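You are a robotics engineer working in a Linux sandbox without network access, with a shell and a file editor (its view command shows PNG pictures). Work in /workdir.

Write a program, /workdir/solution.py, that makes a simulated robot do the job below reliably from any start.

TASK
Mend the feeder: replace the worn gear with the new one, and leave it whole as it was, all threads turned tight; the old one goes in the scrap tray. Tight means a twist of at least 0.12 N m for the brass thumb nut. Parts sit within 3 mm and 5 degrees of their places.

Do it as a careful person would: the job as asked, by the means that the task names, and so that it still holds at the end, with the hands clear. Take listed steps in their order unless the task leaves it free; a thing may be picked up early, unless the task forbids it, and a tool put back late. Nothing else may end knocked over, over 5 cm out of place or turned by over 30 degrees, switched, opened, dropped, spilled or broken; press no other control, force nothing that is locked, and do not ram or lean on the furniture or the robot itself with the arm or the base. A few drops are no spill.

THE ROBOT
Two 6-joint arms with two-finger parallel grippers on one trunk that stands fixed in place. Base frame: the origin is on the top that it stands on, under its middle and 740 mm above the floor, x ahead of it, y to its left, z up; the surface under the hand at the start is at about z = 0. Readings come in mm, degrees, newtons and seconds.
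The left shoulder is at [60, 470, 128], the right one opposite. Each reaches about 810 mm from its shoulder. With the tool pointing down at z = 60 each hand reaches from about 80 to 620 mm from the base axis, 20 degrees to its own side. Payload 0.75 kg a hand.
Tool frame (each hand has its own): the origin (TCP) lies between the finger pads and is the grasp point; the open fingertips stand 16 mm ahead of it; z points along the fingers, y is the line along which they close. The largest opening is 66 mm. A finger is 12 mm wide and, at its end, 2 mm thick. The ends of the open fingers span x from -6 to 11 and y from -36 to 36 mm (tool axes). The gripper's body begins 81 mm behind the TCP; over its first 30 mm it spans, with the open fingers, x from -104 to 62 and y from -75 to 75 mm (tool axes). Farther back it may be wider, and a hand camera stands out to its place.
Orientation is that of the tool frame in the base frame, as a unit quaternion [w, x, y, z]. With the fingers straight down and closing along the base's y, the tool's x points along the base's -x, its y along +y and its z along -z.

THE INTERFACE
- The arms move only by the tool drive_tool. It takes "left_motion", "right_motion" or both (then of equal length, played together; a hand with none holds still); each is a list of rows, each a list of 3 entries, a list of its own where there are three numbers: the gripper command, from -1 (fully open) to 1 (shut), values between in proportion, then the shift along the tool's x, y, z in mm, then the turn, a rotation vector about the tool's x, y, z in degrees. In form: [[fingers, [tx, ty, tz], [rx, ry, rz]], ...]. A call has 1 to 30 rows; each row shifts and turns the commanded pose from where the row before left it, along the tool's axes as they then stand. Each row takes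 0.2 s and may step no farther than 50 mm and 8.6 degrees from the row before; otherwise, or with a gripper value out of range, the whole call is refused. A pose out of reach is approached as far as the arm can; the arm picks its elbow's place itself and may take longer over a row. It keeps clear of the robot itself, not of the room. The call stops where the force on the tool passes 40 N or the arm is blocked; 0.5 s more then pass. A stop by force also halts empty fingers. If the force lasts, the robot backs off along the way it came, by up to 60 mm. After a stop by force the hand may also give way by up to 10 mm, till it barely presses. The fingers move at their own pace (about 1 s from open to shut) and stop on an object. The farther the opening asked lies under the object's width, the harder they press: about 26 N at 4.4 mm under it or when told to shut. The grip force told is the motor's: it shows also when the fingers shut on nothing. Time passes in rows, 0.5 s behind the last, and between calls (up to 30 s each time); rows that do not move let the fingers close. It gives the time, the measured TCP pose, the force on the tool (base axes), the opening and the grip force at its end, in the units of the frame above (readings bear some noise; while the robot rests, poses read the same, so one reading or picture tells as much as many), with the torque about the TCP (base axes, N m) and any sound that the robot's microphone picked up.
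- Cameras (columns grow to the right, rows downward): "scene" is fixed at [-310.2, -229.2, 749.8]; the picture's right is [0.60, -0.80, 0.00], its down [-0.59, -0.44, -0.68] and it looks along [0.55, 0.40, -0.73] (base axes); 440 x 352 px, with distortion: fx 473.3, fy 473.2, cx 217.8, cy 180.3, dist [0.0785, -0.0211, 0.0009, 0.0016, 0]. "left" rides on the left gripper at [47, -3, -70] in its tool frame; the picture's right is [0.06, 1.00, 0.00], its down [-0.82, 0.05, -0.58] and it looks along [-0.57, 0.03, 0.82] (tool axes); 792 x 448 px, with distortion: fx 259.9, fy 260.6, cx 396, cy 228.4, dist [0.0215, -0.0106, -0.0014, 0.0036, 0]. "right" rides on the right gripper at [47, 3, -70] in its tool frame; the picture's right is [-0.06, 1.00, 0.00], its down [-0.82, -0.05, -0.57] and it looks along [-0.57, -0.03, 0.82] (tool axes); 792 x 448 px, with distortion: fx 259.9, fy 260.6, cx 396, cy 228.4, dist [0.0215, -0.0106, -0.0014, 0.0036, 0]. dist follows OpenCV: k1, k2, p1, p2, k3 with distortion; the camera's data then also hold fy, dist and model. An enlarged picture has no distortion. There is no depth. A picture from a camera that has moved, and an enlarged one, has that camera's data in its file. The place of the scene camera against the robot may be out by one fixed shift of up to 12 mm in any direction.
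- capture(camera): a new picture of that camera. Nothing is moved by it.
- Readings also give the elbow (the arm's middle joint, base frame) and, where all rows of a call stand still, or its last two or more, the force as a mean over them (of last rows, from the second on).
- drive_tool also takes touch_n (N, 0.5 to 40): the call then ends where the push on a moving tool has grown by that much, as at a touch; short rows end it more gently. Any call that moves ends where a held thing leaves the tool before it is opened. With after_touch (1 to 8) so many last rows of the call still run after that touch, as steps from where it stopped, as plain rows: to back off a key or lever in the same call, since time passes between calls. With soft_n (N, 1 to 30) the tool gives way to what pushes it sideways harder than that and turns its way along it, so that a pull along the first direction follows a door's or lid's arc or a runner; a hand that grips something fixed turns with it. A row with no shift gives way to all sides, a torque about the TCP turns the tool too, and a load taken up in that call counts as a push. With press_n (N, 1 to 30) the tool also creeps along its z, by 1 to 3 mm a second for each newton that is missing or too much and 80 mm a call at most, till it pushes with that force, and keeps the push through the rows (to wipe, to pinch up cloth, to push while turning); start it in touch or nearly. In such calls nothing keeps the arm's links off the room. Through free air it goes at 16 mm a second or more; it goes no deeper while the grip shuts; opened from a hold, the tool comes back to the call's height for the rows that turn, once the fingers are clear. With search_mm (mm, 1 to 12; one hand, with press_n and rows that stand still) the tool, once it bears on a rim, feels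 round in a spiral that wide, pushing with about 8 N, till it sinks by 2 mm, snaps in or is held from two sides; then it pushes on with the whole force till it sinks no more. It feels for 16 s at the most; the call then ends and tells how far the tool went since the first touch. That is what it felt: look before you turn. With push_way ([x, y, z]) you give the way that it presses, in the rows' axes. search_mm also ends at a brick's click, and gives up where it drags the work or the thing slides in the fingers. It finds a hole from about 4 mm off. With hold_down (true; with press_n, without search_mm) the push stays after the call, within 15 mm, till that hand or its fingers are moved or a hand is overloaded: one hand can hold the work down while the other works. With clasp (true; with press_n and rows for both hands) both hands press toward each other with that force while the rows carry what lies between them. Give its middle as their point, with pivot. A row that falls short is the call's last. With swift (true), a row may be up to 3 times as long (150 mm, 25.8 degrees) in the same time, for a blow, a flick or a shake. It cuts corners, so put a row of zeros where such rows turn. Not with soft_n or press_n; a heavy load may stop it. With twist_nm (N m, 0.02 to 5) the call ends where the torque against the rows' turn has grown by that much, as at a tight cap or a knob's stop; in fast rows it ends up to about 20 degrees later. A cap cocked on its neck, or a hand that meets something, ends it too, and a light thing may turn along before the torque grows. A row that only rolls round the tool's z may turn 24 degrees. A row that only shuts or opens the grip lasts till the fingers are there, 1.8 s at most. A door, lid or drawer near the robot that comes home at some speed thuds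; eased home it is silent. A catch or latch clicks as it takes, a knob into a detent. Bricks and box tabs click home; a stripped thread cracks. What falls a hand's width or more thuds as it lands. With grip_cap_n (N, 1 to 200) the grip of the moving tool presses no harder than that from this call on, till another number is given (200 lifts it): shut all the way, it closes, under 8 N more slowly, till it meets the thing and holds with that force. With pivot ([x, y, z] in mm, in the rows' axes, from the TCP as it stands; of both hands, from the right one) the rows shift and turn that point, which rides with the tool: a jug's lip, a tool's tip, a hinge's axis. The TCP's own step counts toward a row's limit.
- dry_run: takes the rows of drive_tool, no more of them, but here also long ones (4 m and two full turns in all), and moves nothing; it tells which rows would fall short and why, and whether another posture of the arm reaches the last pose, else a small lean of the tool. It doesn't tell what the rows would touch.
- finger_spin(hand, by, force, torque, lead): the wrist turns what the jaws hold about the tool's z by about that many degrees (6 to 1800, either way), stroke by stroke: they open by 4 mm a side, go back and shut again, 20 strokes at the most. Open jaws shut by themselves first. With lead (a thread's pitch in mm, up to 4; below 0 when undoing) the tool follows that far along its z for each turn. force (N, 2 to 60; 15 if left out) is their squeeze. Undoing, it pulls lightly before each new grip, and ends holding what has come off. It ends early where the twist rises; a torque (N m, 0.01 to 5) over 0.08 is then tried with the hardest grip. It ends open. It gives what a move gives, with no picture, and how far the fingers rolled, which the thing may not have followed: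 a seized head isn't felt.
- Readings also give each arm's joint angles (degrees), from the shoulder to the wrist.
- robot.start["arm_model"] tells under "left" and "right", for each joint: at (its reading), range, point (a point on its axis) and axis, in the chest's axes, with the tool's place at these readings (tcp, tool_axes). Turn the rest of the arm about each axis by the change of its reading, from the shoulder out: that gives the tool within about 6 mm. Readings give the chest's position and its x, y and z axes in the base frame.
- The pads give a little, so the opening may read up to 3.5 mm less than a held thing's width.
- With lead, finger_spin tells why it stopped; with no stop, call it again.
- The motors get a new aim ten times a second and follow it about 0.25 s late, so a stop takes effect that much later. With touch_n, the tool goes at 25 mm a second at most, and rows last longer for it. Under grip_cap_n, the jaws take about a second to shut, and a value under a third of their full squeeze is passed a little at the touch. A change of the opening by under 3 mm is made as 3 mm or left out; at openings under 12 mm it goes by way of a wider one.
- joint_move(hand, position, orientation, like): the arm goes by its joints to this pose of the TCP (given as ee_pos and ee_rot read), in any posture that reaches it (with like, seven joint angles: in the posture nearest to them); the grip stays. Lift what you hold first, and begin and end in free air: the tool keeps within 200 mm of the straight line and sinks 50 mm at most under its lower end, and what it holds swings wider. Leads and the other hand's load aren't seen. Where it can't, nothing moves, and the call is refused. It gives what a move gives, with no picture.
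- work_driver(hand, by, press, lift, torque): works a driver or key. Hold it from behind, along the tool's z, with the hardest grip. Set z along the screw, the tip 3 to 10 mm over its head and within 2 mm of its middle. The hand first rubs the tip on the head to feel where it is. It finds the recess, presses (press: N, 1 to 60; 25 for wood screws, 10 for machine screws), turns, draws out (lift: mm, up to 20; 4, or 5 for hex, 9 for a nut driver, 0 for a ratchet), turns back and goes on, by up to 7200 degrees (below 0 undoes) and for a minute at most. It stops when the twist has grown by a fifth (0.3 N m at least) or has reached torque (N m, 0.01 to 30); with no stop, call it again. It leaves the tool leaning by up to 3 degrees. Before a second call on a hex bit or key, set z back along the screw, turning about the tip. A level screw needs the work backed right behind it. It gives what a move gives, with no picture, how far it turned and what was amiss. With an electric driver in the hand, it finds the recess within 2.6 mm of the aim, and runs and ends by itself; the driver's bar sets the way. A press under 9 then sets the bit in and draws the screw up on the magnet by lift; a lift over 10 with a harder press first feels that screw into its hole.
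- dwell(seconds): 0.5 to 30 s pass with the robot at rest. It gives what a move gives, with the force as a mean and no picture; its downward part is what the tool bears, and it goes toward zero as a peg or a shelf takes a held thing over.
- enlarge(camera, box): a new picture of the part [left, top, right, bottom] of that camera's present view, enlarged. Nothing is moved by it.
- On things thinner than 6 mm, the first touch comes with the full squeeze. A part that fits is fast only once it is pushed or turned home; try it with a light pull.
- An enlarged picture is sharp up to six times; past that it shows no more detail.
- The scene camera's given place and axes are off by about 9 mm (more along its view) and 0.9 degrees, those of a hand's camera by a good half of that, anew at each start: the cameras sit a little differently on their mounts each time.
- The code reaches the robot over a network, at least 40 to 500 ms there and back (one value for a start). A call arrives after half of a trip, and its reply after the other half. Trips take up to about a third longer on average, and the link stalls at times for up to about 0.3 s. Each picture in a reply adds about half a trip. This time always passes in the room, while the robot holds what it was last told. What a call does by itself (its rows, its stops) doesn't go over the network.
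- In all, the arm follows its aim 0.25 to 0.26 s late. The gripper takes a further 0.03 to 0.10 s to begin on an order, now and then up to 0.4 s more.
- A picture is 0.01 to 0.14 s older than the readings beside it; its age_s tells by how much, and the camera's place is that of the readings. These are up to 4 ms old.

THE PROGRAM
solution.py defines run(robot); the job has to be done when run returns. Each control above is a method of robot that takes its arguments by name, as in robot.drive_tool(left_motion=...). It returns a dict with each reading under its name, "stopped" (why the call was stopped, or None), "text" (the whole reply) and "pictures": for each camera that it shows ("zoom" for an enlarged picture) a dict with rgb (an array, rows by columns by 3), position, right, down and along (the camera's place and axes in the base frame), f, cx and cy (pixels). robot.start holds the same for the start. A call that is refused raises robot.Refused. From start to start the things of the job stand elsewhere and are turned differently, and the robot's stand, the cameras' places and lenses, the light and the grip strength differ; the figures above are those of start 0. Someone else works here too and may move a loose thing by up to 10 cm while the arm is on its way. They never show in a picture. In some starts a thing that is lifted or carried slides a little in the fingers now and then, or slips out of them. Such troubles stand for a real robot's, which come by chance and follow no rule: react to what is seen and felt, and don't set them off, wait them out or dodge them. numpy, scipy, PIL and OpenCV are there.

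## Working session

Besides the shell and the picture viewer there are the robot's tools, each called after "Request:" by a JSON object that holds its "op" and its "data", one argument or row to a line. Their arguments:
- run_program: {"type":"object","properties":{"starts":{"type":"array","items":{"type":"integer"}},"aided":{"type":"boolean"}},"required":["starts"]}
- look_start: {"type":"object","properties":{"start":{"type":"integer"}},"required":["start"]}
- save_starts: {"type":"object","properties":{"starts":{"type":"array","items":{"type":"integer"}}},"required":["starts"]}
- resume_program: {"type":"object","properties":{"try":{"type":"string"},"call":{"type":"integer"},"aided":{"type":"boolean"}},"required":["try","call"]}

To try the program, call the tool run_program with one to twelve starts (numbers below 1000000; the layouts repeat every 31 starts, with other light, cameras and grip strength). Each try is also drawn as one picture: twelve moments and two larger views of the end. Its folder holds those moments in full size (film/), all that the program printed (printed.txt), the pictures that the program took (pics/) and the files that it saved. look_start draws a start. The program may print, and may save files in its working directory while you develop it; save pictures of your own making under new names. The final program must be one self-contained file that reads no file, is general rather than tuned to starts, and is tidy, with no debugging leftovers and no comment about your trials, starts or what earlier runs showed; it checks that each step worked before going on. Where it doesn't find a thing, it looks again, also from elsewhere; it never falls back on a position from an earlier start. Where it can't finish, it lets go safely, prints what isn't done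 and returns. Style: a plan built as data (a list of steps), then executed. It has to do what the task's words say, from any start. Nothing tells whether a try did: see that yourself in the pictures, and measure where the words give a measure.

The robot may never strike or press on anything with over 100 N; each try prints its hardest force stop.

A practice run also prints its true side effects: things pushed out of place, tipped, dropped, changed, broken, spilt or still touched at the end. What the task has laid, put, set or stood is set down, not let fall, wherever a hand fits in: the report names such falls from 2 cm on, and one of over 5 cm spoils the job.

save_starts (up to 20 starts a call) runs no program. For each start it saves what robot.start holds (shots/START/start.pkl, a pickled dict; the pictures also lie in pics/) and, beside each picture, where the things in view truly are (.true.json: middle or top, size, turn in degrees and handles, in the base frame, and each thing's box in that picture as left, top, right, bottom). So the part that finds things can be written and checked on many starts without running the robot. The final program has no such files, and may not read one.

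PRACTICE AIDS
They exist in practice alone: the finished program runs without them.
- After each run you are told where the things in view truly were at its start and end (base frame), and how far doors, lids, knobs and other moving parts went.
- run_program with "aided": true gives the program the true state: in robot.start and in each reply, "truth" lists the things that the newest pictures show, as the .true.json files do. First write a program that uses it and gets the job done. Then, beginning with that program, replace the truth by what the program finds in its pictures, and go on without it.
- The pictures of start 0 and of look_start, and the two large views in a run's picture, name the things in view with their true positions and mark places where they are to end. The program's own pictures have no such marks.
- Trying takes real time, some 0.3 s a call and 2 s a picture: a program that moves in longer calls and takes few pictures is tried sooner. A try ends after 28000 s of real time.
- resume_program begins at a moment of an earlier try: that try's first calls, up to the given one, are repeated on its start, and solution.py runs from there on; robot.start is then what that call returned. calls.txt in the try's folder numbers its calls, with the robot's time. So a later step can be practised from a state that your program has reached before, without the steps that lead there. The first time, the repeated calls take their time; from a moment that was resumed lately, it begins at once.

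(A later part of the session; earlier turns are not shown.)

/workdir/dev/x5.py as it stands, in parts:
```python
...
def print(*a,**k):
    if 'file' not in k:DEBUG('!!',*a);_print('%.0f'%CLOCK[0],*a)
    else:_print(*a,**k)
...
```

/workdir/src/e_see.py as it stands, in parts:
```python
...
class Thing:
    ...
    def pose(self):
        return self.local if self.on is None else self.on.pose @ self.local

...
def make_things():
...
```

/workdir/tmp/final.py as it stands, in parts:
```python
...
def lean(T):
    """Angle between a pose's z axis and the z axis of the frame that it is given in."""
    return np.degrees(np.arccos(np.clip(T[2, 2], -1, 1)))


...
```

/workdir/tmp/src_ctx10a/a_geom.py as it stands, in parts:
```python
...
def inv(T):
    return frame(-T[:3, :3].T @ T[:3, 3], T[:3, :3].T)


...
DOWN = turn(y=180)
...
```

```bash
cd /workdir; cat src/e_see.py src/b_things.py
```

```text
# ---------------------------------------------------------------- the things and where they are

PADS = shift(2.7, 0, 12.6)           # the middle of the fingers' ends in the tool's frame
TUMBLES = [(25, 60), (50, 36), (75, 30), (105, 30), (130, 36), (155, 60)]        # tips, and steps of spin, all round


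class Rest:
    """A way for a thing to lie: turned by spin, then tipped by an angle about the x axis of its place.

    The pads take it at a point where it is so wide. To tip it back they close along that axis or, with the hand at
    a given slant, across it; a small thing can be shifted from any side. Each grip comes with the hand's orientation
    for setting it down."""

    def __init__(self, shape, angle, point=None, width=0, spin=0, across=None):
        self.angle, self.width, self.pose = angle, width, lying(shape, turn(x=angle) @ turn(z=spin))
        self.centre = apply(self.pose, shape.middle)
        self.grips = []
        tipping = (90, 270) if across is None else (0, 180)
        for yaw in () if point is None else range(0, 360, 30) if angle % 180 and shape.size < 30 else tipping:
            for pitch in (-33, -16, 0, 16, 32, 44):
                hand = turn(x=across or 0) @ turn(z=yaw) @ DOWN @ turn(y=pitch)
                grip = inv(self.pose) @ shift(*apply(self.pose, point)) @ hand @ inv(PADS)
                backs = np.linspace(angle, 0, angle // 2 + 1) if yaw in tipping else [0]
                releases = [turn(x=-back) @ hand for back in backs]
                clear = [release for release in releases
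                         if apply(lying(shape, release @ inv(grip)) @ grip, BODY)[:, 2].min() > 12]
                if clear and apply(self.pose @ grip, BODY)[:, 2].min() > 18:
                    self.grips.append((grip, clear[0]))


class Thing:
    """A thing rides on the feeder, on an arm or on nothing; local is its pose on that."""

    def __init__(self, name, shape, colour=None, period=360, seat=None, grip=None, pinch=0.0, peg=0.0,
                 rests=((0,),), ends=(), mark=None):
        self.name, self.shape, self.colour, self.mark = name, shape, colour, mark
        self.period = period            # it looks the same after this turn; 0 if it is round
        self.seat = seat                # its place in the feeder
        self.grip = grip                # the tool's pose on it
        self.pinch = pinch              # the opening that is read when it is held
        self.peg = peg                  # height over its seat at which it meets its peg
        self.stable = [Rest(shape, *rest) for rest in rests]
        self.distinct = [rest for rest in self.stable if not (mark and rest.angle == 180)]    # by their outlines
        self.rests = self.stable + [Rest(shape, *end) for end in ends]      # a long part may lean on something
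        self.tumbles = [Rest(shape, angle, spin=spin - 45)
                        for angle, step in TUMBLES for spin in range(0, period, step) if ends]
        self.middle = shape.middle
        self.radius = np.linalg.norm((shape.corners - self.middle)[:, :2], axis=1).max()
        self.on, self.local = None, None
        self.found_at = None            # its pose when it was last searched for
        self.release = None             # if it was taken up tumbled, the hand's orientation for setting it down
        self.cramped = None             # the arm that has had no room to tip it back
        self.board = np.zeros((0, 3))   # points of the spares board beside it
        self.failed_grips = []          # poses from which the hand has missed it
        self.farther = 0.0              # how much farther from the camera it is in the hand than it looks

    @property
    def pose(self):
        return self.local if self.on is None else self.on.pose @ self.local

    @property
    def centre(self):
        return self.pose @ shift(*self.middle)

    @property
    def spot(self):
        """The point under its middle on which it lies."""
        return np.r_[self.centre[:2, 3], apply(self.pose, self.shape.corners)[:, 2].min()]

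    @property
    def stance(self):
        """The pose that it is to be given on a place while it is still held."""
        return np.eye(4) if self.release is None else lying(self.shape, self.release @ self.local)

    def put(self, on, pose):
        self.on, self.local = on, pose if on is None else inv(on.pose) @ pose

    def rest_in(self, pose):
        return min(self.rests, key=lambda rest: lean(pose @ inv(rest.pose)))

    def trued(self, pose):
        """A measured pose, made level if it nearly is."""
        rest = self.rest_in(pose)
        place = pose @ inv(rest.pose)
        return level(place, place[2, 3]) @ rest.pose if lean(place) < 7 else pose

    def grips(self, pose):
        """The proper ways to hold it where it stands, in its own frame."""
        free = self.shape is NUT or not self.period and pose[2, 3] < 30
        pads = shift(x=0 if self.shape is NUT else -PADS[0, 3])
        return [self.grip @ turn(z=spin) @ pads for spin in range(0, 360, 30 if free else 180)]

    def makeshifts(self, rest):
        """Other ways to take it up, each with the hand's orientation for setting it down again."""
        spins = range(0, 180, 180 if self.period or rest.angle % 180 else 30)
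        return [(turn(z=spin) @ grip, release) for grip, release in rest.grips for spin in spins]


def make_things():
    gear = dict(period=0, seat=shift(z=58), grip=shift(z=21.5) @ turn(z=90) @ DOWN, pinch=14.7, peg=14.1)
    gear_rests = [(0, (0, 0, 9), 16), (90, (0, 0, 7), 16), (180, (0, 0, 5), 16)]
    nut = dict(period=0, grip=shift(z=23) @ DOWN, pinch=23.3, peg=6.4, mark=BOSS,
               rests=[(0, (0, 0, 11), 24), (43, (0, 0, 10), 24), (90, (0, 0, 9.5), 24), (180, (0, 0, 6.5), 24)])
    lever = dict(seat=shift(20, 19, 58), grip=shift(0, -2.5, 29) @ turn(z=90) @ DOWN, pinch=11.1, peg=19.3,
                 rests=[(0, (0, -42, 15), 12), (57, (2, -42, 11.5), 23, 90, 10), (90, (-12.5, -19, 17.5), 14, -90),
                        (180, (0, -42, 4), 12, -90, 0)],
                 ends=[(90, (0, -2, 10), 12), (90, (0, -54, 10), 12, 180)])
    cover = dict(period=180, seat=shift(z=80), grip=shift(z=25.5) @ DOWN, pinch=12.8, peg=12.4,
                 rests=[(0, (0, 0, 14), 14, 90), (124, (25, 8, 3), 6, 0, 34), (180, (0, 0, 2), 30, 0, 0)],
                 ends=[(90, (33, 0, 3), 30, 90)])
    return [Thing("feeder", FEEDER, "teal"),
            Thing("scrap tray", TRAY, "red", 180),
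            Thing("new gear", gear_shape("brass"), **gear, rests=gear_rests, mark=TEETH),
            Thing("worn gear", gear_shape("worn"), **gear, rests=gear_rests[:2]),
            Thing("lever", LEVER, "orange", **lever),
            Thing("cover", COVER, **cover, mark=KNOB),
            Thing("first nut", NUT, seat=shift(35, 0, 86), **nut),
            Thing("second nut", NUT, seat=shift(-35, 0, 86), **nut)]


class Shot:
    """An enlarged picture with the posture from which it was taken."""

    def __init__(self, arm, box):
        self.arm, self.joints, self.fingers = arm, arm.joints, finger_shape(round(arm.opening * 2) / 2)
        self.view = View(arm.robot.enlarge(camera=arm.side, box=box)["pictures"]["zoom"])

    @classmethod
    def of(cls, arm, points, margin):
        """A shot that shows these points of the base frame with a margin (mm) round them."""
        lens, seen = arm.lens, apply(inv(arm.eye), points)
        pixels, rim = lens.project(seen), margin * lens.f / max(30, seen[:, 2].mean())
        low, high = np.clip(pixels.min(0) - rim, 0, lens.size), np.clip(pixels.max(0) + rim, 0, lens.size)
        half = lens.size / 2 * np.clip(((high - low) / lens.size).max(), 1 / 6, 0.98)
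        middle = np.clip((low + high) / 2, half, lens.size - half)
        return cls(arm, np.r_[middle - half, middle + half].round().astype(int).tolist())

    @property
    def eye(self):
        return self.arm.forward(self.joints + self.arm.bias)[0] @ self.arm.camera

    def ground(self, pixels, z):
        """Where the rays through these pixels come down to the height z."""
        eye = self.eye
        rays = self.view.rays(pixels) @ eye[:3, :3].T
        return eye[:3, 3] + rays * (z - eye[2, 3]) / rays[..., 2:]

    def coloured(self, rgb, colour):
        """Which of these values show a colour."""
        tints, wanted = tone(rgb)[..., 1:] - self.arm.table_tint, tone(COLOURS[colour][0])[1:]
        return (tints @ wanted > PALEST[colour] * wanted @ wanted) & (unit(tints) @ unit(wanted) > 0.92)

    def colour_share(self, thing, seen, others):
        """How much of what should show the thing's colour does so."""
        view = self.view
        corners = view.project(apply(seen, thing.shape.corners))
        pixels = np.stack(np.meshgrid(*np.linspace(corners.min(0), corners.max(0), 24).T), -1).reshape(-1, 2)
        own = view.cast(pixels, [(thing.shape, seen), *others])[1] == MATERIALS.index(thing.colour)
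        own &= view.inside(pixels)
        return (own & self.coloured(view.colours(pixels[None])[0], thing.colour)).sum() / max(1, own.sum())

    def board_beside(self, thing):
        """Points of the spares board's top near a thing that lies on the table, in the thing's frame."""
        x, y = np.meshgrid(*[np.arange(-45, 46, 2.0)] * 2)
        points = thing.spot + np.stack([x, y, 0 * x + BOARD_HEIGHT], -1)
        pixels = self.view.project(apply(inv(self.eye), points))
        own = np.isfinite(self.view.cast(pixels.reshape(-1, 2), [(thing.shape, inv(self.eye) @ thing.pose)])[0])
        wood = self.coloured(self.view.colours(pixels), "wood") & self.view.inside(pixels) & ~own.reshape(x.shape)
        broad = cv2.morphologyEx(wood.astype(np.uint8), cv2.MORPH_OPEN, np.ones((5, 5))) > 0
        return apply(inv(thing.pose), points[broad & (thing.spot[2] < BOARD_HEIGHT / 2)])

    def spots(self, thing):
        """Places at which something of about the thing's colour or size stands out."""
        view = self.view
        scale = view.f / self.eye[2, 3] / 4
        small = cv2.resize(view.rgb, None, fx=0.25, fy=0.25, interpolation=cv2.INTER_AREA)
        if thing.colour:
            strength = self.coloured(small, thing.colour)
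        else:
            calm = cv2.medianBlur(small, int(scale * 20) * 2 + 1)
            strength = (np.linalg.norm(tone(small) - tone(calm), axis=-1) / 0.25).clip(0, 1)
        strength = cv2.GaussianBlur(strength.astype(np.float32), (0, 0), 0.45 * thing.radius * scale)
        reach = int(0.7 * thing.radius * scale) * 2 + 1
        peaks = strength >= cv2.dilate(strength, np.ones((reach, reach)))
        rows, columns = np.nonzero(peaks & (strength > (0.02 if thing.colour else 0.1)))
        pixels = np.c_[columns, rows][np.argsort(-strength[rows, columns])] * 4 + 1.5
        return [(x, y, z) for x, y, z in self.ground(pixels, thing.middle[2]) if -90 < x < 420 and abs(y) < 480]


def commonest_tint(shots):
    """The colour contrasts that most of these pictures' brighter parts have."""
    tones = np.vstack([tone(shot.view.smooth[::4, ::4]).reshape(-1, 3) for shot in shots])
    bins = np.linspace(-0.4, 0.4, 41)
    counts = np.histogram2d(*tones[tones[:, 0] > np.percentile(tones[:, 0], 25), 1:].T, [bins, bins])[0]
    return bins[list(np.unravel_index(cv2.GaussianBlur(counts, (0, 0), 1.5).argmax(), counts.shape))] + 0.01


class Chart:
    """Where the table top has been seen bare."""
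    CELL = 4.0

    def __init__(self):
        x, y = np.meshgrid(np.arange(-60, 380, self.CELL), np.arange(-480, 481, self.CELL), indexing="ij")
        self.points = np.stack([x, y, 0 * x], -1)
        self.bare = np.zeros(x.shape, bool)
        self.low = self.bare.copy()                 # bare at the last overview, or taken by a known thing

    def note(self, shot, things):
        view = shot.view
        seen = apply(inv(shot.eye), self.points)
        pixels = view.project(seen)
        shown = view.inside(pixels, 2) & (seen[..., 2] > 10)
        for nudge in 8 * circle(1, n=4):
            shown[shown] = np.isinf(view.cast(pixels[shown] + nudge, things)[0])
        shown = cv2.erode(shown.astype(np.uint8), np.ones((3, 3))) > 0
        tinted = np.linalg.norm(tone(view.colours(pixels))[..., 1:] - shot.arm.table_tint, axis=-1) > 0.2
        edged = view.sharpness(pixels, 0.7 * self.CELL * view.f / shot.eye[2, 3]) > 0.09
        self.bare[shown] = ~(tinted | edged)[shown]

    def cells(self, points):
        index = np.round((points[..., :2] - self.points[0, 0, :2]) / self.CELL).astype(int)
        return tuple(np.moveaxis(index.clip(0, np.array(self.bare.shape) - 1), -1, 0))

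    def room(self, taken):
        """For each cell, how far the bare table reaches round it, short of the taken points."""
        bare = np.pad(self.bare[1:-1, 1:-1], 1).astype(np.uint8)
        bare[self.cells(taken)] = 0
        return cv2.distanceTransform(bare, cv2.DIST_L2, 5) * self.CELL

    def front(self, y, least):
        """The x at which the bare table ends ahead, within a finger's breadth of each y."""
        x = self.points[:, 0, 0]
        ends = x[(~self.low & (x >= least)[:, None] | (x == x[-1])[:, None]).argmax(0)]
        return np.interp(y, self.points[0, :, 1], minimum_filter1d(ends, 11))


def sharpen(view, shape, fit, spread, others, about):
    """A nut is found by its round outline, and then measured by its flutes."""
    if shape is not NUT:
        return fit
    fits = [view.fit(FLUTED_NUT, fit[0] @ turn(z=angle), [*spread[:5], 4], others, (8, 5, 3, 2.5), about=about)
            for angle in (-5, 0, 5)]
    return max([fit] + fits, key=lambda fit: fit[1])


def right_way_up(view, thing, seen):
    """Of a pose and its flipped twin, the one that agrees with the thing's mark."""
    height, end, ratio, rippled, even = thing.mark
    flip = shift(z=height) @ turn(y=180) @ shift(z=-height)
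    if end and abs(unit(inv(seen)[:3, 3])[2]) < 0.7:
        return seen
    if end * inv(seen)[2, 3] < 0:
        seen = seen @ flip
    x, y, _ = inv(seen)[:3, 3]
    facing = seen if thing.period else seen @ turn(z=np.degrees(np.arctan2(y, x)))
    DEBUG("  mark", view.ripple(rippled, facing) / view.ripple(even, facing))
    return seen if view.ripple(rippled, facing) > ratio * view.ripple(even, facing) else seen @ flip


def recede(seen, thing, distance):
    """A pose in a camera's frame, moved away along the line of sight to the thing's top."""
    return shift(*(distance * unit(apply(seen, thing.middle * [1, 1, 2])))) @ seen


def calibrate_camera(arm):
    """Find where the camera sits on the hand from the outline of the open fingers."""
    given = inv(arm.camera)
    shot = Shot.of(arm, apply(arm.pose, [[0, -45, 16], [0, 45, 16], [0, 0, -20]]), 11)
    guesses = shot.view.sweep(shot.fingers, [shift(z=d) @ given for d in range(-21, 22, 3)], 150)[:5]
    tool, share, _ = max((shot.view.fit(shot.fingers, guess, [8, 8, 8, 0.3, 0.3, 0.3], prior=given)
                          for _, guess in guesses), key=lambda fit: fit[1])
    DEBUG("calib", share, twist(inv(tool) @ given), KEEP(shot, None, None))
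    if share > 0.6:
        arm.camera = inv(tool)
    return share > 0.85


def learn_bias(arm, seen, covariance):
    """A thing that stands level on the table tells how the joints' readings are off."""
    pose = arm.eye @ seen
    tool, jacobian = arm.forward(arm.joints + arm.bias)
    jacobian[:3] += np.radians(np.cross(jacobian[3:].T, pose[:3, 3] - tool[:3, 3])).T
    miss, rows = Arm.gap(level(pose, 0), pose)[2:5], jacobian[2:5]
    axes = np.kron(np.eye(2), pose[:3, :3])
    noise = (axes @ covariance @ axes.T)[2:5, 2:5]
    spread = np.diag(arm.bias_spread ** 2)
    arm.bias = arm.bias + spread @ rows.T @ np.linalg.solve(rows @ spread @ rows.T + noise, miss)
    arm.bias_spread = np.maximum(0.5 * arm.bias_spread, [0.3, 0.3, 0.4, 0.5, 0.5, 0.3])


# The feeder's frame: origin on the table under the shaft, x along the cover towards the lever.
# A part's frame: origin at the foot of its bore (the cover: between its bores), axes as when fitted.

def feeder_shape():
    solids = [block("black", -55.3, 55.3, -45.25, 45.25, 0, 10.4, 1.5, foot=False),
              prism("teal", oblong(-43, 43, -29, 29, 6), 52, 58),
              block("teal", -29, 29, -15, 15, 14, 52, weight=0),
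              block("teal", -47, 47, -15, 15, 10, 14, weight=0),
              block("teal", 28, 34, -25, -17, 58, 66.5, weight=0)]
    for x, y, top in ((0, 0, 72.1), (20, 19, 77.3)):
        solids += [prism("teal", circle(2.5, x, y, 8), 58, top - 1, weight=0),
                   prism("steel", circle(1.8, x, y, 16), top - 0.2, top)]
    for side in (1, -1):
        outward = shift(8, 0, 63.4) @ turn(x=-90 * side)
        solids += [block("teal", 3.2, 12.4, *sorted([12.5 * side, 29 * side]), 58, 67.8, 0.7),
                   prism("brass", circle(4, n=6), 29, 33, outward, weight=0),
                   prism("white", circle(1.8, n=16), 33, 43.1, outward),
                   prism("teal", circle(6, 35 * side), 58, 80.2, crease=True),
                   prism("steel", circle(3, 35 * side, n=16), 80, 90.5),
                   cone("steel", 3, 2.05, 90.5, 92.4, 35 * side, crease=True)]
    return Shape(solids)


@lru_cache
def finger_shape(opening):
    """The ends of both fingers in the tool's frame."""
    root = np.array([[17.25, 22.1, -30], [-12.35, 22.1, -30], [-18.45, 4.5, -30], [17.25, 4.5, -30]])
    tip = np.array([[8.05, 1.8, 16.1], [-1.85, 1.8, 16.1], [-1.85, 0, 16.1], [8.05, 0, 16.1]])
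    root, tip = root + [0, opening / 2, 0], tip + [0, opening / 2, 0]
    return Shape([Solid("finger", root, tip, foot=False),
                  Solid("finger", (root * [1, -1, 1])[::-1], (tip * [1, -1, 1])[::-1], foot=False)], spacing=0.6)


@lru_cache
def finger_points(opening):
    """Points all over both fingers in the tool's frame."""
    heights = [-81, -30, 16.1]
    bounds = [[-25, -18.5, -1.9], [25, 17.3, 8.1], [4.5, 4.5, 0], [42, 22.1, 1.8]]
    rims = [rim(*(np.interp(z, heights, bound) for bound in bounds), z, 6) for z in np.arange(16.1, -81, -5)]
    points = np.vstack(rims) + [0, opening / 2, 0]
    return np.vstack([points, points * [1, -1, 1]])


BODY = np.vstack([rim(-35, 35, -75, 75, -81), rim(-104, 62, -25, 25, -81), rim(35, 62, -21, 21, -60),
                  rim(-35, 35, -35, 35, -200)])
HAND = np.vstack([BODY, rim(-19, 17, -38, 38, -30)])


def nut_shape(wheel):
    return Shape(wheel + [prism("brass", circle(7.4), 0, 5, crease=True)],
                 [(0, 0, 14, 3.3, 1), (0, 0, 0, 3.95, -1)], spacing=0.5)


def gear_shape(material):
    return Shape([cone(material, 8.0, 7.65, 0, 14, n=32, crease=True)],
                 [(0, 0, 14, 2.7, 1), (0, 0, 0, 2.7, -1)], spacing=0.5)


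FEEDER = feeder_shape()
TRAY = Shape([prism("red", oblong(-55, 55, -45, 45, 8), 0, 22)], spacing=2)
TRAY_WALLS = Shape([block("red", *sides, 0, 22) for sides in
                    ((-55, -49, -43, 43), (49, 55, -43, 43), (-53, 53, -45, -39), (-53, 53, 39, 45))], spacing=10)
BOARD_HEIGHT = 9.0
NUT = nut_shape([prism("brass", circle(12.1), 5, 14, crease=True)])
FLUTED_NUT = nut_shape([prism("brass", circle(12.45, n=6), 5, 14, turn(z=15 * k), crease=True) for k in range(4)])
COVER = Shape([prism("grey", oblong(-43, 43, -15, 15, 6.2, 2), 0, 6), block("grey", -13, 13, -7, 7, 4, 18, 1.5)],
              [(x, 0, z, 3.56, way) for x in (35, -35) for z, way in ((6, 1), (0, -1))])
LEVER = Shape([prism("orange", oblong(-6, 6, -63, 7, 4), 0, 20), prism("orange", oblong(-16, 0, -26, -12, 3), 15, 20),
               prism("steel", circle(2.35, -3.6, -19, 16), 20, 20.3),
               prism("steel", circle(5.5, -3.6, -19, 16), 3, 8, weight=0)],
              [(0, 0, 20, 2.9, 1), (0, 0, 0, 2.9, -1)])

# Some parts have much the same outline either way up. Each mark gives the height about which the part flips, the end
# that bears the mark (1 top, -1 foot, 0 neither), and how many times more the brightness ripples along its first lines
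# than along its second.
ARC = circle(7.8, n=240)[np.arange(-37, 37)]
TEETH = (7, 0, 1, [np.c_[ARC, np.full(len(ARC), z)] for z in (3.5, 4.25, 5)],
         [np.c_[ARC, np.full(len(ARC), z)] for z in (9, 9.75, 10.5)])
BOSS = (9.5, -1, 5, [np.linspace((x, 5.4 * side, 0), (x, 8.8 * side, 0), 25) for x in (-1, 0, 1) for side in (1, -1)],
        [np.linspace((-1.7, y * side, 0), (1.7, y * side, 0), 25) for y in (5.3, 5.8, 9) for side in (1, -1)])
KNOB = (3, 1, 2.5, [np.linspace((x, -11, 17), (x, 11, 17), 60) for x in (-8, -4, 0, 4, 8)],
        [np.linspace((x, -11, 6), (x, 11, 6), 60) for x in (-25, -23, 23, 25)])
```

```bash
cd /workdir; cat dev/off.py dev/x11.py dev/xd.py dev/final.py; cat dev/build.py
```

```text
from lib import *
def DEBUG(*a):print(*a)
class FakeRobot:
    class Refused(Exception):pass
def job_of(run,step=None):
    S=pickle.load(open(f'/workdir/runs/{run}/state.pkl','rb'));r=FakeRobot();r.start=S['start'];job=Job(r)
    st=S['steps'][max(S['steps']) if step is None else step]['job']
    who=lambda n:None if n is None else job.things.get(n) or job.arms[n=='right']
    for a,d in zip(job.arms,st['arms']):d.pop('limits',0);vars(a).update(d);a.held=who(a.held)
    for n,(on,l) in st['things'].items():job.things[n].on=who(on);job.things[n].local=l
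    job.chart.bare=st['bare'];job.chart.low=st.get('above',st['bare']).copy();job.feeder.found_at=st.get('found',job.feeder.local)
    return job
# dev only: drop one part over the feeder again and again, and recover it
def truth_of(arm,key):
    r=arm.robot.capture(camera=arm.side)
    return [(t['centre'],t['yaw'],t['tilt']) for t in r.get('truth',[]) if key in t['name'] and 'centre' in t]
def run(robot):
  spy,job,first=begin(robot)
  try:
    name=PLAN[first][1];thing=job.things[name];rng=np.random.default_rng(int(CLOCK[0]*10)+SEED)
    for k in range(ROUNDS):
        mark(spy,job,first)
        def drop(job,thing):
            arm=job.hold(thing,job.feeder.pose@thing.seat)
            dx,dy=rng.uniform(-1,1,2)*[30,22];z=rng.uniform(100,150)
            spins=[s for s in rng.permutation(12)*30 if job.cost(arm,job.feeder.pose@shift(dx,dy,z)@turn(z=s)@shift(*-thing.middle*[1,1,0])@inv(thing.local))<30]
            job.travel(arm,job.feeder.pose@shift(dx,dy,z)@turn(z=spins[0])@shift(*-thing.middle*[1,1,0])@inv(thing.local))
            if thing.shape is LEVER and rng.random()<.6:arm.drive([arm.aim]*3,grip_cap_n=1)
            DEBUG('!! DROP',name,dx,dy,z)
            pose=thing.pose;arm.grip(arm.opening+8);thing.put(None,pose)
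            arm.rise(30);DEBUG('   truth',truth_of(arm,name.split()[-1]))
        if job.carry_out(drop,name):print('cannot drop');return
        t0=time.process_time();c0=CLOCK[0];done=[]
        def again(job,thing):
            if not done:done.append(1);raise Lost(thing,'was dropped')
            DEBUG('   found',thing.centre[:3,3],'lean',lean(thing.pose),'from feeder',(inv(job.feeder.pose)@thing.centre)[:3,3])
            job.set_aside(thing)
        bad=job.carry_out(again,name)
        print('round',k,'FAILED' if bad else 'ok','cpu %.0f'%(time.process_time()-t0),'s %.0f'%(CLOCK[0]-c0))
        if bad:return
    job.withdraw()
  except Exception:
    print(traceback.format_exc()[-700:])
  finally:finish()
SEED=0;ROUNDS=6
# dev only: let things fall on purpose to practise the recovery
DROP=dict(p=0.4,rng=None,rows=None,done=set())
_note=Job.note_held
def note_held(self,arm,thing,goal,grip,release=None):
    _note(self,arm,thing,goal,grip,release)
    if DROP['rng'] is None:DROP['rng']=np.random.default_rng(int(abs(arm.zero).sum()*1000+CLOCK[0]*10))
    DROP['z']=arm.pose[2,3];key=(thing.name,max(STATE['steps'])>8)
    DROP['rows']=None
    if key not in DROP['done'] and DROP['rng'].random()<DROP['p']:
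        DROP['rows']=int(DROP['rng'].integers(0,16))
    DROP['key']=key
Job.note_held=note_held
_drive=Arm.drive
def drive(self,aims,**o):
    if self.held and DROP['rows'] is not None:
        for k,aim in enumerate(aims):
            if self.forward(aim-self.aim+self.joints+self.bias)[0][2,3]>DROP['z']+14:DROP['rows']-=1
            if DROP['rows']<0:
                DROP['rows']=None;DROP['done'].add(DROP['key'])
                _drive(self,aims[:k+1],**o)
                DEBUG('!! DROP',self.held.name,'at',self.held.pose[:3,3])
                self.asked=self.opening+5;_drive(self,[self.aim]);self.asked=0
                return _drive(self,[self.aim])
    return _drive(self,aims,**o)
Arm.drive=drive
import glob,re,ast
HEAD='''"""Mend the filament feeder: swap its worn gear for the new one, put it together again and turn the nuts tight.

PLAN, at the end of the file, lists the steps. Things are found by fitting their shapes to the edges in the hand
cameras' pictures. The joints' readings are off, so every move near a thing is aimed from a fresh picture of it. Each
step checks its result; after a mishap the hands back off, whatever is lost is searched for, and the step is redone.
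"""
'''
s=''.join(open(f).read() for f in sorted(glob.glob('/workdir/src/*.py')))
s=HEAD+'\n'.join(l for l in s.split('\n') if not re.match(r'\s*DEBUG(\(| = )',l))
assert not re.search('DEBUG|KEEP|TRUTH',s)
ast.parse(s)
open('/workdir/tmp/final.py','w').write(s)
import glob,sys
parts=sorted(glob.glob('/workdir/src/*.py'))
s=''.join(open(f).read() for f in parts)
for extra in sys.argv[1:]:s+='\n\n'+open(extra).read()
open('/workdir/solution.py','w').write(s)
```

```bash
cd /workdir; cat src/d_arm.py; ls runs | tail -30
```

```text
# ---------------------------------------------------------------- one arm

JOINTS = [0, 1, 3, 4, 5, 6]          # the readings list a seventh joint that does not move
WIDEST = 66.0
EMPTY = 3.0                          # fingers that shut this far hold nothing
FINGERTIP = 16.1
FULL_GRIP = 200


class Trouble(Exception):
    """A step did not work out."""


class Lost(Trouble):
    """A thing is not where it was thought to be."""

    def __init__(self, thing, how="is not to be seen"):
        super().__init__(f"the {thing.name} {how}")
        self.thing = thing


class Arm:
    """Kinematics and closed-loop motion. Poses are the tool's true ones, as far as the camera has told."""

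    def __init__(self, robot, side):
        self.robot, self.side = robot, side
        self.sign = 1 if side == "left" else -1
        model = robot.start["arm_model"][side]
        self.zero, self.stops, self.pivots, self.axes = (
            np.array(model[key], float)[JOINTS] for key in ("at", "range", "point", "axis"))
        self.axes = unit(self.axes)
        self.limits = self.stops + [4, -4]
        self.limits[2:5, 0], self.limits[3, 1] = (30, -100, 18), 100     # the elbow and the wrist stay bent one way
        self.chest = shift(*robot.start["chest position"])
        tool = Rotation.from_matrix(np.array(model["tool_axes"]).T).as_matrix()
        self.tool = frame(robot.start[side + "_ee_pos"] - self.chest[:3, 3], tool)
        self.shoulder = apply(self.chest, self.pivots[1])
        self.lens = View(robot.start["pictures"][side])
        self.camera = inv(self.chest @ self.tool) @ self.lens.pose       # in the tool's frame
        self.bias = np.zeros(6)                                          # true minus read joint angles
        self.bias_spread = np.array([1.0, 1.0, 1.5, 2.5, 2.5, 1.5])
        self.friction = np.array([0.1, 0.6, 0.4, 0.15, 0.15, 0.15])      # half width of the dead band at 400 mm
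        self.slack = np.zeros(6)                                         # where the aim lies in that band
        self.sag = np.zeros(6)                                           # aim minus reading in the band's middle
        self.asked, self.held, self.table_tint = WIDEST, None, np.zeros(2)
        self.read(robot.start)
        self.aim = self.joints.copy()

    def forward(self, joints):
        """The tool's pose at these joint angles, and its motion (mm, degrees) per degree of each."""
        T, axes, pivots = self.chest, [], []
        turns = Rotation.from_rotvec(self.axes * (joints - self.zero)[:, None], degrees=True).as_matrix()
        for axis, pivot, R in zip(self.axes, self.pivots, turns):
            axes.append(T[:3, :3] @ axis)
            pivots.append(apply(T, pivot))
            T = T @ frame(pivot - R @ pivot, R)
        T, axes = T @ self.tool, np.array(axes)
        return T, np.vstack([np.radians(np.cross(axes, T[:3, 3] - pivots)).T, axes.T])

    @staticmethod
    def gap(goal, pose):
        return np.r_[goal[:3, 3] - pose[:3, 3], rotvec(goal @ inv(pose))]

    def inverse(self, goal, joints):
        """Joint angles near the given ones that reach the goal, or None."""
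        for _ in range(30):
            pose, jacobian = self.forward(joints)
            step = np.linalg.lstsq(jacobian, self.gap(goal, pose), rcond=None)[0]
            joints = joints + step * min(1, 25 / (np.abs(step[:5]).max() + 1e-9))
            if np.abs(step).max() < 1e-2:
                return joints
        return None

    def posture(self, goal):
        """Joint angles within their ranges that reach the goal with the elbow up, or None."""
        way = goal[:3, 3] - self.shoulder
        joints = np.array([np.degrees(np.arctan2(-self.sign * way[1], way[0])), 15, 85, 0, 80, 0])
        joints[5] = -self.sign * heading(inv(self.forward(joints)[0]) @ goal)
        joints = self.inverse(goal, joints)
        if joints is None:
            return None
        joints[5] = wrap(joints[5])
        return joints if self.within(self.limits, joints) else None

    def within(self, limits, joints):
        return np.abs(np.clip(joints - self.bias, *limits.T) - (joints - self.bias)).max() < 1

    def read(self, reply):
        w, x, y, z = reply[self.side + "_ee_rot"]
        told = frame(reply[self.side + "_ee_pos"], Rotation.from_quat([x, y, z, w]).as_matrix())
        joints = np.array(reply[self.side + "_joint angles"])[JOINTS]
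        pose, jacobian = self.forward(joints)
        self.joints = joints + np.linalg.lstsq(np.vstack([jacobian, np.eye(6)]),
                                               np.r_[self.gap(told, pose), np.zeros(6)], rcond=None)[0]
        self.opening = reply[self.side + "_grip_width"]
        self.push = reply[self.side + "_force"][2]
        self.torque = told[:3, 2] @ reply[self.side + "_wrist_torque"]

    @property
    def pose(self):
        return self.forward(self.joints + self.bias)[0]

    @property
    def eye(self):
        return self.pose @ self.camera

    @property
    def load(self):
        """The shoulder's friction grows with the arm's extension."""
        return np.array([1, norm(self.pose[:2, 3] - self.shoulder[:2]) / 400, 1, 1, 1, 1])

    @property
    def play(self):
        return self.friction * self.load

    def above(self, goal, height, way=np.eye(3)[2]):
        """The goal raised by that height, or by as much of it as the arm reaches."""
        while height > 0 and self.posture(shift(*(height * way)) @ goal) is None:
            height -= 5
        return shift(*(max(0, height) * way)) @ goal

    def short_of(self, goal, distance):
        return self.above(goal, distance, -goal[:3, 2])

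    def send(self, steps, aim, **options):
        """Play rows that end at this aim. Returns why the robot stopped early, if it did."""
        rows = [[1 - 2 * self.asked / WIDEST, step[:3], step[3:]] for step in np.round(steps, 4).tolist()]
        joints = self.joints
        reply = self.robot.drive_tool(**{self.side + "_motion": rows}, **options)
        self.read(reply)
        self.slack = np.clip(self.slack + (aim - self.aim) - (self.joints - joints), -self.play, self.play)
        self.aim = aim.copy()
        if reply["stopped"]:
            DEBUG("    STOPPED", reply["stopped"], self.pose[:3, 3])
            self.aim, self.slack = self.joints.copy(), np.zeros(6)
        elif "out of reach" in reply["text"]:                            # the remaining rows were not played
            self.aim, self.slack = self.joints + self.sag, np.zeros(6)
            raise Trouble(f"a place is out of the {self.side} arm's reach")
        if self.held and self.opening < EMPTY:
            thing, self.held = self.held, None
            thing.put(None, thing.pose)
            raise Lost(thing, "slipped out of the fingers")
        return reply["stopped"]

    def drive(self, aims, **options):
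        """Play joint aims, one a row where a row can go that far."""
        path, steps = [self.aim], []
        for aim in aims:
            last = path[-1]
            whole = twist(inv(self.forward(last)[0]) @ self.forward(aim)[0])
            count = int(max(norm(whole[:3]) / 48, norm(whole[3:]) / 8.3)) + 1
            path += [last + (aim - last) * (k + 1) / count for k in range(count)]
        poses = [self.forward(aim)[0] for aim in path]
        steps = [twist(inv(a) @ b) for a, b in zip(poses, poses[1:])]
        for first in range(0, len(steps), 30):
            stopped = self.send(steps[first:first + 30], path[min(first + 30, len(steps))], **options)
            if stopped:
                return stopped
        return None

    def follow(self, path, **options):
        """Drive along read joint angles; each aim leads its joint by the friction's dead band."""
        aims, slack, previous, play = [], self.slack, self.joints, self.play
        for joints in path:
            change = joints - previous
            slack = slack + (np.sign(change) * play - slack) * (np.abs(change) / 0.12).clip(0, 1)
            aims.append(joints + (self.aim - self.joints) + (slack - self.slack))
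            previous = joints
        return self.drive(aims, **options)

    def leg(self, joints, goal, speed):
        """Joint angles along the straight way to a goal, the wrist rolling whichever way round it can."""
        begin = self.forward(joints)[0]
        way, change = goal[:3, 3] - begin[:3, 3], inv(begin) @ goal
        tilt = lean(change) * unit(np.cross([0, 0, 1], change[:3, 2]))
        nearest = heading(inv(turn(*tilt)) @ change)
        far = norm(way) > 50 or abs(nearest) > 10
        for spin in (nearest, nearest - 360 * np.sign(nearest))[:1 + far]:
            count, path = int(np.ceil(max(norm(way) / speed, norm([*tilt, spin]) / 7.5, 1))), [joints]
            for k in np.arange(1, count + 1) / count:
                path.append(self.inverse(shift(*(k * way)) @ begin @ turn(*(k * tilt)) @ turn(z=k * spin), path[-1]))
                if path[-1] is None or not self.within(self.stops, path[-1]):
                    break
            else:
                return path[1:]
        raise Trouble("a place is out of reach")

    def line(self, goals, speed):
        """Read joint angles along straight ways through the goals, at up to speed mm a row."""
        path = [self.joints + self.bias]
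        for goal in goals:
            path += self.leg(path[-1], goal, speed)
        return [joints - self.bias for joints in path[1:]]

    def move(self, *goals, speed=30.0):
        if self.follow(self.line(goals, speed)):
            raise Trouble(f"the {self.side} arm met something on its way")

    def rise(self, height, speed=6.0):
        self.move(shift(z=height) @ self.pose, speed=speed)

    def nod(self, depth):
        """Sink by the shoulder alone, which leaves the sticking joints of the wrist at rest."""
        drop = -self.forward(self.joints + self.bias)[1][2, 1]
        return self.follow([self.joints + [0, depth / drop, 0, 0, 0, 0]])

    def lower(self, depth, force=5.0, step=2.0):
        """Go down by that depth, or until something bears the hand with that force. True at a touch."""
        floor, free, short = self.pose[2, 3] - depth, None, 0.0
        while self.pose[2, 3] > floor:
            height = self.pose[2, 3]
            if self.nod(step) if depth < 12 else self.follow(self.line([shift(z=-step) @ self.pose], step)):
                return True
            sunk = height - self.pose[2, 3]
            short = max(0.0, short + step - sunk) if sunk < step / 2 else 0.0
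            free = min(self.push, 6.0) if free is None else free
            DEBUG("    lower", self.pose[:3, 3], self.push)
            if (short > 0 and self.push > max(free, 2.0) + force) or self.push > free + 3 * force or short > 14:
                return True
        return False

    def ease(self):
        """Take back the load that the joints have taken up since the tool was last settled in free air."""
        self.drive([self.joints + self.sag] * 2)
        self.slack = np.zeros(6)

    def settle(self, goal, point=(0, 0, 12), across=0.8, along=2.0, tilt=1.0, tries=10):
        """Nudge the tool until its point is at the goal's; small errors are left to the light joints."""
        start = self.aim - self.joints
        for attempt in range(tries + 1):
            pose, jacobian = self.forward(self.joints + self.bias)
            miss = self.gap(goal @ shift(*point), pose @ shift(*point))
            good = norm(miss[:2]) < across and abs(miss[2]) < along and norm(miss[3:]) < tilt
            blocked = (np.abs(self.aim - self.joints - start) > 2 * self.play + 1.0).any()
            if good or blocked or attempt == tries:
                self.sag = self.sag if blocked else self.aim - self.joints - self.slack
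                DEBUG("    settle", attempt, "blocked" * int(blocked), miss) if not good else 0
                return miss
            jacobian[:3] += np.radians(np.cross(jacobian[3:].T, pose[:3, :3] @ point)).T
            care = np.array([4 / across, 4 / across, 1.5 / along, 1 / tilt, 1 / tilt, 2 / tilt])
            effort = np.diag([0.5, 4, 2, 1, 0.5, 0.5])
            for frozen in ([1, 2], [1], []):
                free = [j for j in range(6) if j not in frozen]
                step = np.zeros(6)
                step[free] = np.linalg.lstsq(np.vstack([jacobian * care[:, None], 0.3 * effort])[:, free],
                                             np.r_[miss * care, np.zeros(6)], rcond=None)[0]
                left = miss - jacobian @ step
                if abs(left[2]) < 0.8 * along and norm(left[3:]) < 0.7 * tilt:
                    break
            if self.follow([self.joints + step] * 2):
                return self.gap(goal @ shift(*point), self.pose @ shift(*point))

    def roll(self, degrees, step=24.0, **options):
        """Turn the wrist alone, clockwise as seen from behind the tool."""
        count = int(abs(degrees) / (step + 1e-6)) + 1
        for rows in np.array_split(np.full(count, degrees / count), (count + 29) // 30):
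            aim = self.aim - [0, 0, 0, 0, 0, self.sign * rows.sum()]
            stopped = self.send([[0, 0, 0, 0, 0, angle] for angle in rows], aim, **options)
            if stopped:
                return stopped
        return None

    def grip(self, opening, force=FULL_GRIP):
        """Open or shut the fingers and wait until they stand still."""
        self.asked, self.held = opening, None
        self.drive([self.aim], grip_cap_n=force)

    def measure_friction(self):
        """Rock the joints to and fro in free air to find their dead bands."""
        middle, swing, lags = self.aim.copy(), np.array([1.0, 2.0, -2.0, 1.5, 1.5, 1.5]), []
        for way in (1, -1, 1, -1, 1):
            self.drive([self.aim + (middle + way * swing - self.aim) * k / 3 for k in (1, 2, 3, 3)])
            lags.append(way * np.sign(swing) * (self.aim - self.joints))
        self.friction = np.clip(0.9 * np.mean(lags[1:], 0) / self.load, 0.05, [0.3, 1.0, 0.9, 0.4, 0.4, 0.3])
        self.slack = np.sign(swing) * self.play
        DEBUG("friction", self.friction)
044_start83
045_start75
045_start84
045_start85
045_start86
045_start87
045_start88
045_start90
045_start91
045_start92
045_start93
045_start94
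045_start95
046_start85
046_start96
047_start100
047_start101
047_start102
047_start103
047_start104
047_start105
047_start106
047_start107
047_start108
047_start97
047_start98
047_start99
048_start90
049_start90
050_start90
```

```bash
cd /workdir; cat runs/050_start90/printed.txt | head -60; grep -nE "DROP|found|grip cost|Trouble|place lever|down lever|opening|truth" runs/050_start90/debug.txt | cut -c1-200 | head -150
```

```text
resume /workdir/runs/048_start90/state.pkl 7 0.10000000000000853
Trouble: the lever is not to be seen.
Trouble: the lever slipped out of the fingers.
Trouble: the lever was dropped.
round 0 ok cpu 28 s 80
Trouble: the lever was dropped.
round 1 ok cpu 90 s 230
Trouble: the lever was dropped.
round 2 ok cpu 31 s 83
Trouble: a place is out of the right arm's reach.
Trouble: the lever was dropped.
Trouble: the lever slipped out of the fingers.
Trouble: the lever cannot be found.
Trouble: the lever cannot be found.
Trouble: the lever cannot be found.
Trouble: the lever cannot be found.
round 3 FAILED cpu 1773 s 1096
2:1440   grip cost 226.15 slant 40.78 rest 90 to 78.00 room 11.60
16:1534   grip cost 240.39 slant 16.00 rest 180 to 132.00 room 16.89
20:1552   opening 10.80
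21:1555   place lever inf False
22:1555   place lever 50.48 (array([108.,  72.]), np.float64(0.0))
27:1567   down lever [108.72  70.87   0.62] 179.56
33:1621   grip cost 242.80 slant 0.00 rest 180 to 128.00 room 23.24
37:1644   opening 10.80
38:1647   place lever 7.80 (array([108.,  84.]), np.float64(-30.00000000000003))
44:1659   down lever [106.22  83.54   0.1 ] 128.44
49:1703   grip cost 151.47 slant 0.00 rest 90 to 44.00 room 24.88
53:1723   opening 12.50
54:1726   place lever 7.82 (array([120.,  96.]), np.float64(-30.00000000000003))
59:1735   down lever [120.18  94.99   0.49] 43.92
64:1786   grip cost 134.05 slant 0.00 rest 90 to 32.00 room 19.01
68:1801   opening 12.50
69:1804   place lever 12.47 (array([108.,  84.]), np.float64(-30.00000000000003))
74:1815   down lever [108.12  84.46   0.4 ] 31.85
79:1860   grip cost 155.51 slant 0.00 rest 90 to 44.00 room 16.52
83:1878   opening 12.50
84:1881   place lever 7.81 (array([120.,  96.]), np.float64(-30.00000000000003))
89:1890   down lever [120.84  96.08   1.08] 44.04
94:1932   grip cost 134.09 slant 0.00 rest 90 to 32.00 room 20.92
98:1950   opening 12.50
99:1953   place lever 12.47 (array([108.,  84.]), np.float64(-30.00000000000003))
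117:2052   grip cost 132.73 slant 0.00 rest 90 to 32.00 room 20.35
121:2069   opening 12.50
122:2072   place lever 13.96 (array([132., 132.]), np.float64(-30.00000000000003))
128:2084   down lever [131.84 130.5    0.01] 31.50
133:2129   grip cost 5.09 slant 7.32 rest 0 to False room 30.33
137:2143   opening 11.00
139:2155 !! DROP lever -2.65 -16.20 129.05
140:2159    truth [([247.0, -52.0, 11.0], 173.0, 90)]
152:2238    found [256.68 -55.52  10.69] lean 89.66 from feeder [-77.24 -78.65  10.69]
154:2242   grip cost 362.04 slant 16.00 rest 90 to 48.00 room 20.64
160:2274   opening 12.70
161:2277   place lever 12.46 (array([108.,  84.]), np.float64(-30.00000000000003))
168:2290   down lever [110.19  81.7    2.4 ] 47.49
173:2338   grip cost 151.07 slant 0.00 rest 90 to 32.00 room 15.67
177:2356   opening 12.50
178:2359   place lever 12.49 (array([108.,  84.]), np.float64(-30.00000000000003))
183:2370   down lever [106.49  83.56   0.98] 31.11
188:2420   grip cost 155.47 slant 16.00 rest 90 to 48.00 room 22.33
192:2433   opening 12.70
193:2436   place lever 12.44 (array([108.,  84.]), np.float64(-30.00000000000003))
199:2449   down lever [107.02  82.95  -0.05] 47.36
204:2498   grip cost 154.20 slant 0.00 rest 90 to 44.00 room 18.96
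208:2514   opening 12.50
209:2518   place lever 7.80 (array([120.,  96.]), np.float64(-30.00000000000003))
214:2527   down lever [119.69  94.51   2.1 ] 43.38
219:2579   grip cost 134.03 slant 0.00 rest 90 to 32.00 room 19.31
223:2593   opening 12.50
224:2596   place lever 12.46 (array([108.,  84.]), np.float64(-30.00000000000003))
230:2607   down lever [107.03  82.68   1.02] 30.91
235:2651   grip cost 18.31 slant 0.00 rest 0 to False room 12.18
239:2665   opening 11.20
241:2673 !! DROP lever 10.11 17.28 111.72
242:2676    truth [([127.0, -46.0, 70.0], -154.0, 62)]
258:2779    found [139.15 -47.81  68.82] lean 62.38 from feeder [-11.07  17.87  68.82]
259:2779   grip cost 240.26 slant 13.71 rest 57 to 2.04 room 1.67
263:2805   opening 21.50
264:2810   place lever 11.65 (array([192., 168.]), np.float64(150.0))
270:2823   down lever [192.29 165.62   0.25] 2.11
275:2867   grip cost 12.90 slant 0.00 rest 0 to False room 20.04
279:2885   opening 11.20
281:2888   place lever 7.07 (array([120., 120.]), np.float64(29.999999999999996))
287:2902   down lever [129.74  90.96  -0.41] 0.92
290:2909   grip cost 10.14 slant 0.00 rest 0 to False room 35.81
294:2920   opening 11.20
296:2930 !! DROP lever -11.04 21.70 137.25
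297:2933    truth [([-46.0, -139.0, 11.0], -40.0, 90)]
309:3016    found [ -34.44 -139.69   12.72] lean 90.03 from feeder [ -1.25 214.02  12.72]
311:3019   grip cost 581.02 slant 33.00 rest 90 to 66.00 room 34.13
315:3052   opening 12.50
316:3055   place lever inf False
317:3055   place lever 42.19 (array([ 48., -72.]), np.float64(-149.99999999999997))
320:3064   place lever 8.66 (array([ 204., -132.]), np.float64(180.0))
325:3073   down lever [ 205.26 -132.03    0.42] 90.05
330:3121   grip cost 190.88 slant 16.00 rest 90 to 18.00 room 8.99
335:3143   opening 12.70
336:3147   place lever 12.37 (array([120.,  96.]), np.float64(-30.00000000000003))
341:3164   down lever [119.    96.06   1.4 ] 17.85
346:3214   grip cost 15.26 slant 0.00 rest 0 to False room 16.34
350:3229   opening 10.60
352:3236 !! DROP lever 18.43 8.21 100.36
353:3239    truth [([123.0, -15.0, 79.0], -60.0, 24)]
372:3374    found [135.27 -17.3   78.92] lean 23.18 from feeder [17.02  6.67 78.92]
373:3374   grip cost 45.84 slant 23.18 rest 0 to False room 5.54
377:3389   opening 11.20
379:3392   place lever 23.34 (array([84., 72.]), np.float64(89.99999999999999))
```

```bash
cd /workdir/dev; cat > t22.py <<'E'
from off import *
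for th in make_things():
    if th.name in('lever','cover'):
        for r in th.rests:
            print(th.name,r.angle,[(round(lean(r.pose@g@DOWN)),round(lean(rel@inv(g))),round(lean(rel@DOWN))) for g,rel in r.grips])
E
python3 t22.py
```

```text
lever 0 [(33, 0, 33), (16, 0, 16), (0, 0, 0), (16, 0, 16), (32, 0, 32), (33, 0, 33), (16, 0, 16), (0, 0, 0), (16, 0, 16), (32, 0, 32)]
lever 57 [(34, 8, 49), (19, 2, 47), (10, 0, 47), (19, 2, 47), (33, 10, 47), (34, 8, 49), (19, 2, 47), (10, 0, 47), (19, 2, 47), (33, 10, 47)]
lever 90 [(33, 14, 43), (16, 28, 46), (0, 44, 46), (16, 60, 46), (32, 78, 44), (33, 66, 57), (16, 48, 58), (0, 32, 58), (16, 18, 56), (32, 4, 54)]
lever 180 [(33, 140, 50), (16, 132, 50), (0, 128, 52), (16, 132, 50), (32, 140, 49), (33, 140, 50), (16, 132, 50), (0, 128, 52), (16, 132, 50), (32, 140, 49)]
lever 90 [(33, 12, 45), (16, 24, 50), (0, 36, 54), (16, 50, 56), (32, 62, 60), (44, 74, 60), (33, 48, 75), (16, 36, 70), (0, 26, 64), (16, 16, 58), (32, 6, 52), (44, 0, 46)]
lever 90 [(33, 12, 45), (16, 24, 50), (0, 36, 54), (16, 50, 56), (32, 62, 60), (44, 74, 60), (33, 48, 75), (16, 36, 70), (0, 26, 64), (16, 16, 58), (32, 6, 52), (44, 0, 46)]
cover 0 [(33, 0, 33), (16, 0, 16), (0, 0, 0), (16, 0, 16), (32, 0, 32), (33, 0, 33), (16, 0, 16), (0, 0, 0), (16, 0, 16), (32, 0, 32)]
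cover 124 [(46, 48, 51), (37, 42, 50), (34, 38, 52), (37, 42, 50), (45, 48, 51), (46, 48, 51), (37, 42, 50), (34, 38, 52), (37, 42, 50), (45, 48, 51)]
cover 180 [(33, 140, 50), (16, 132, 50), (0, 128, 52), (16, 134, 48), (32, 142, 48), (33, 140, 50), (16, 132, 50), (0, 128, 52), (16, 134, 48), (32, 142, 48)]
cover 90 [(33, 14, 43), (16, 24, 50), (0, 36, 54), (16, 48, 58), (32, 60, 62), (44, 68, 66), (33, 46, 77), (16, 36, 70), (0, 26, 64), (16, 16, 58), (32, 8, 50), (44, 2, 44)]
```

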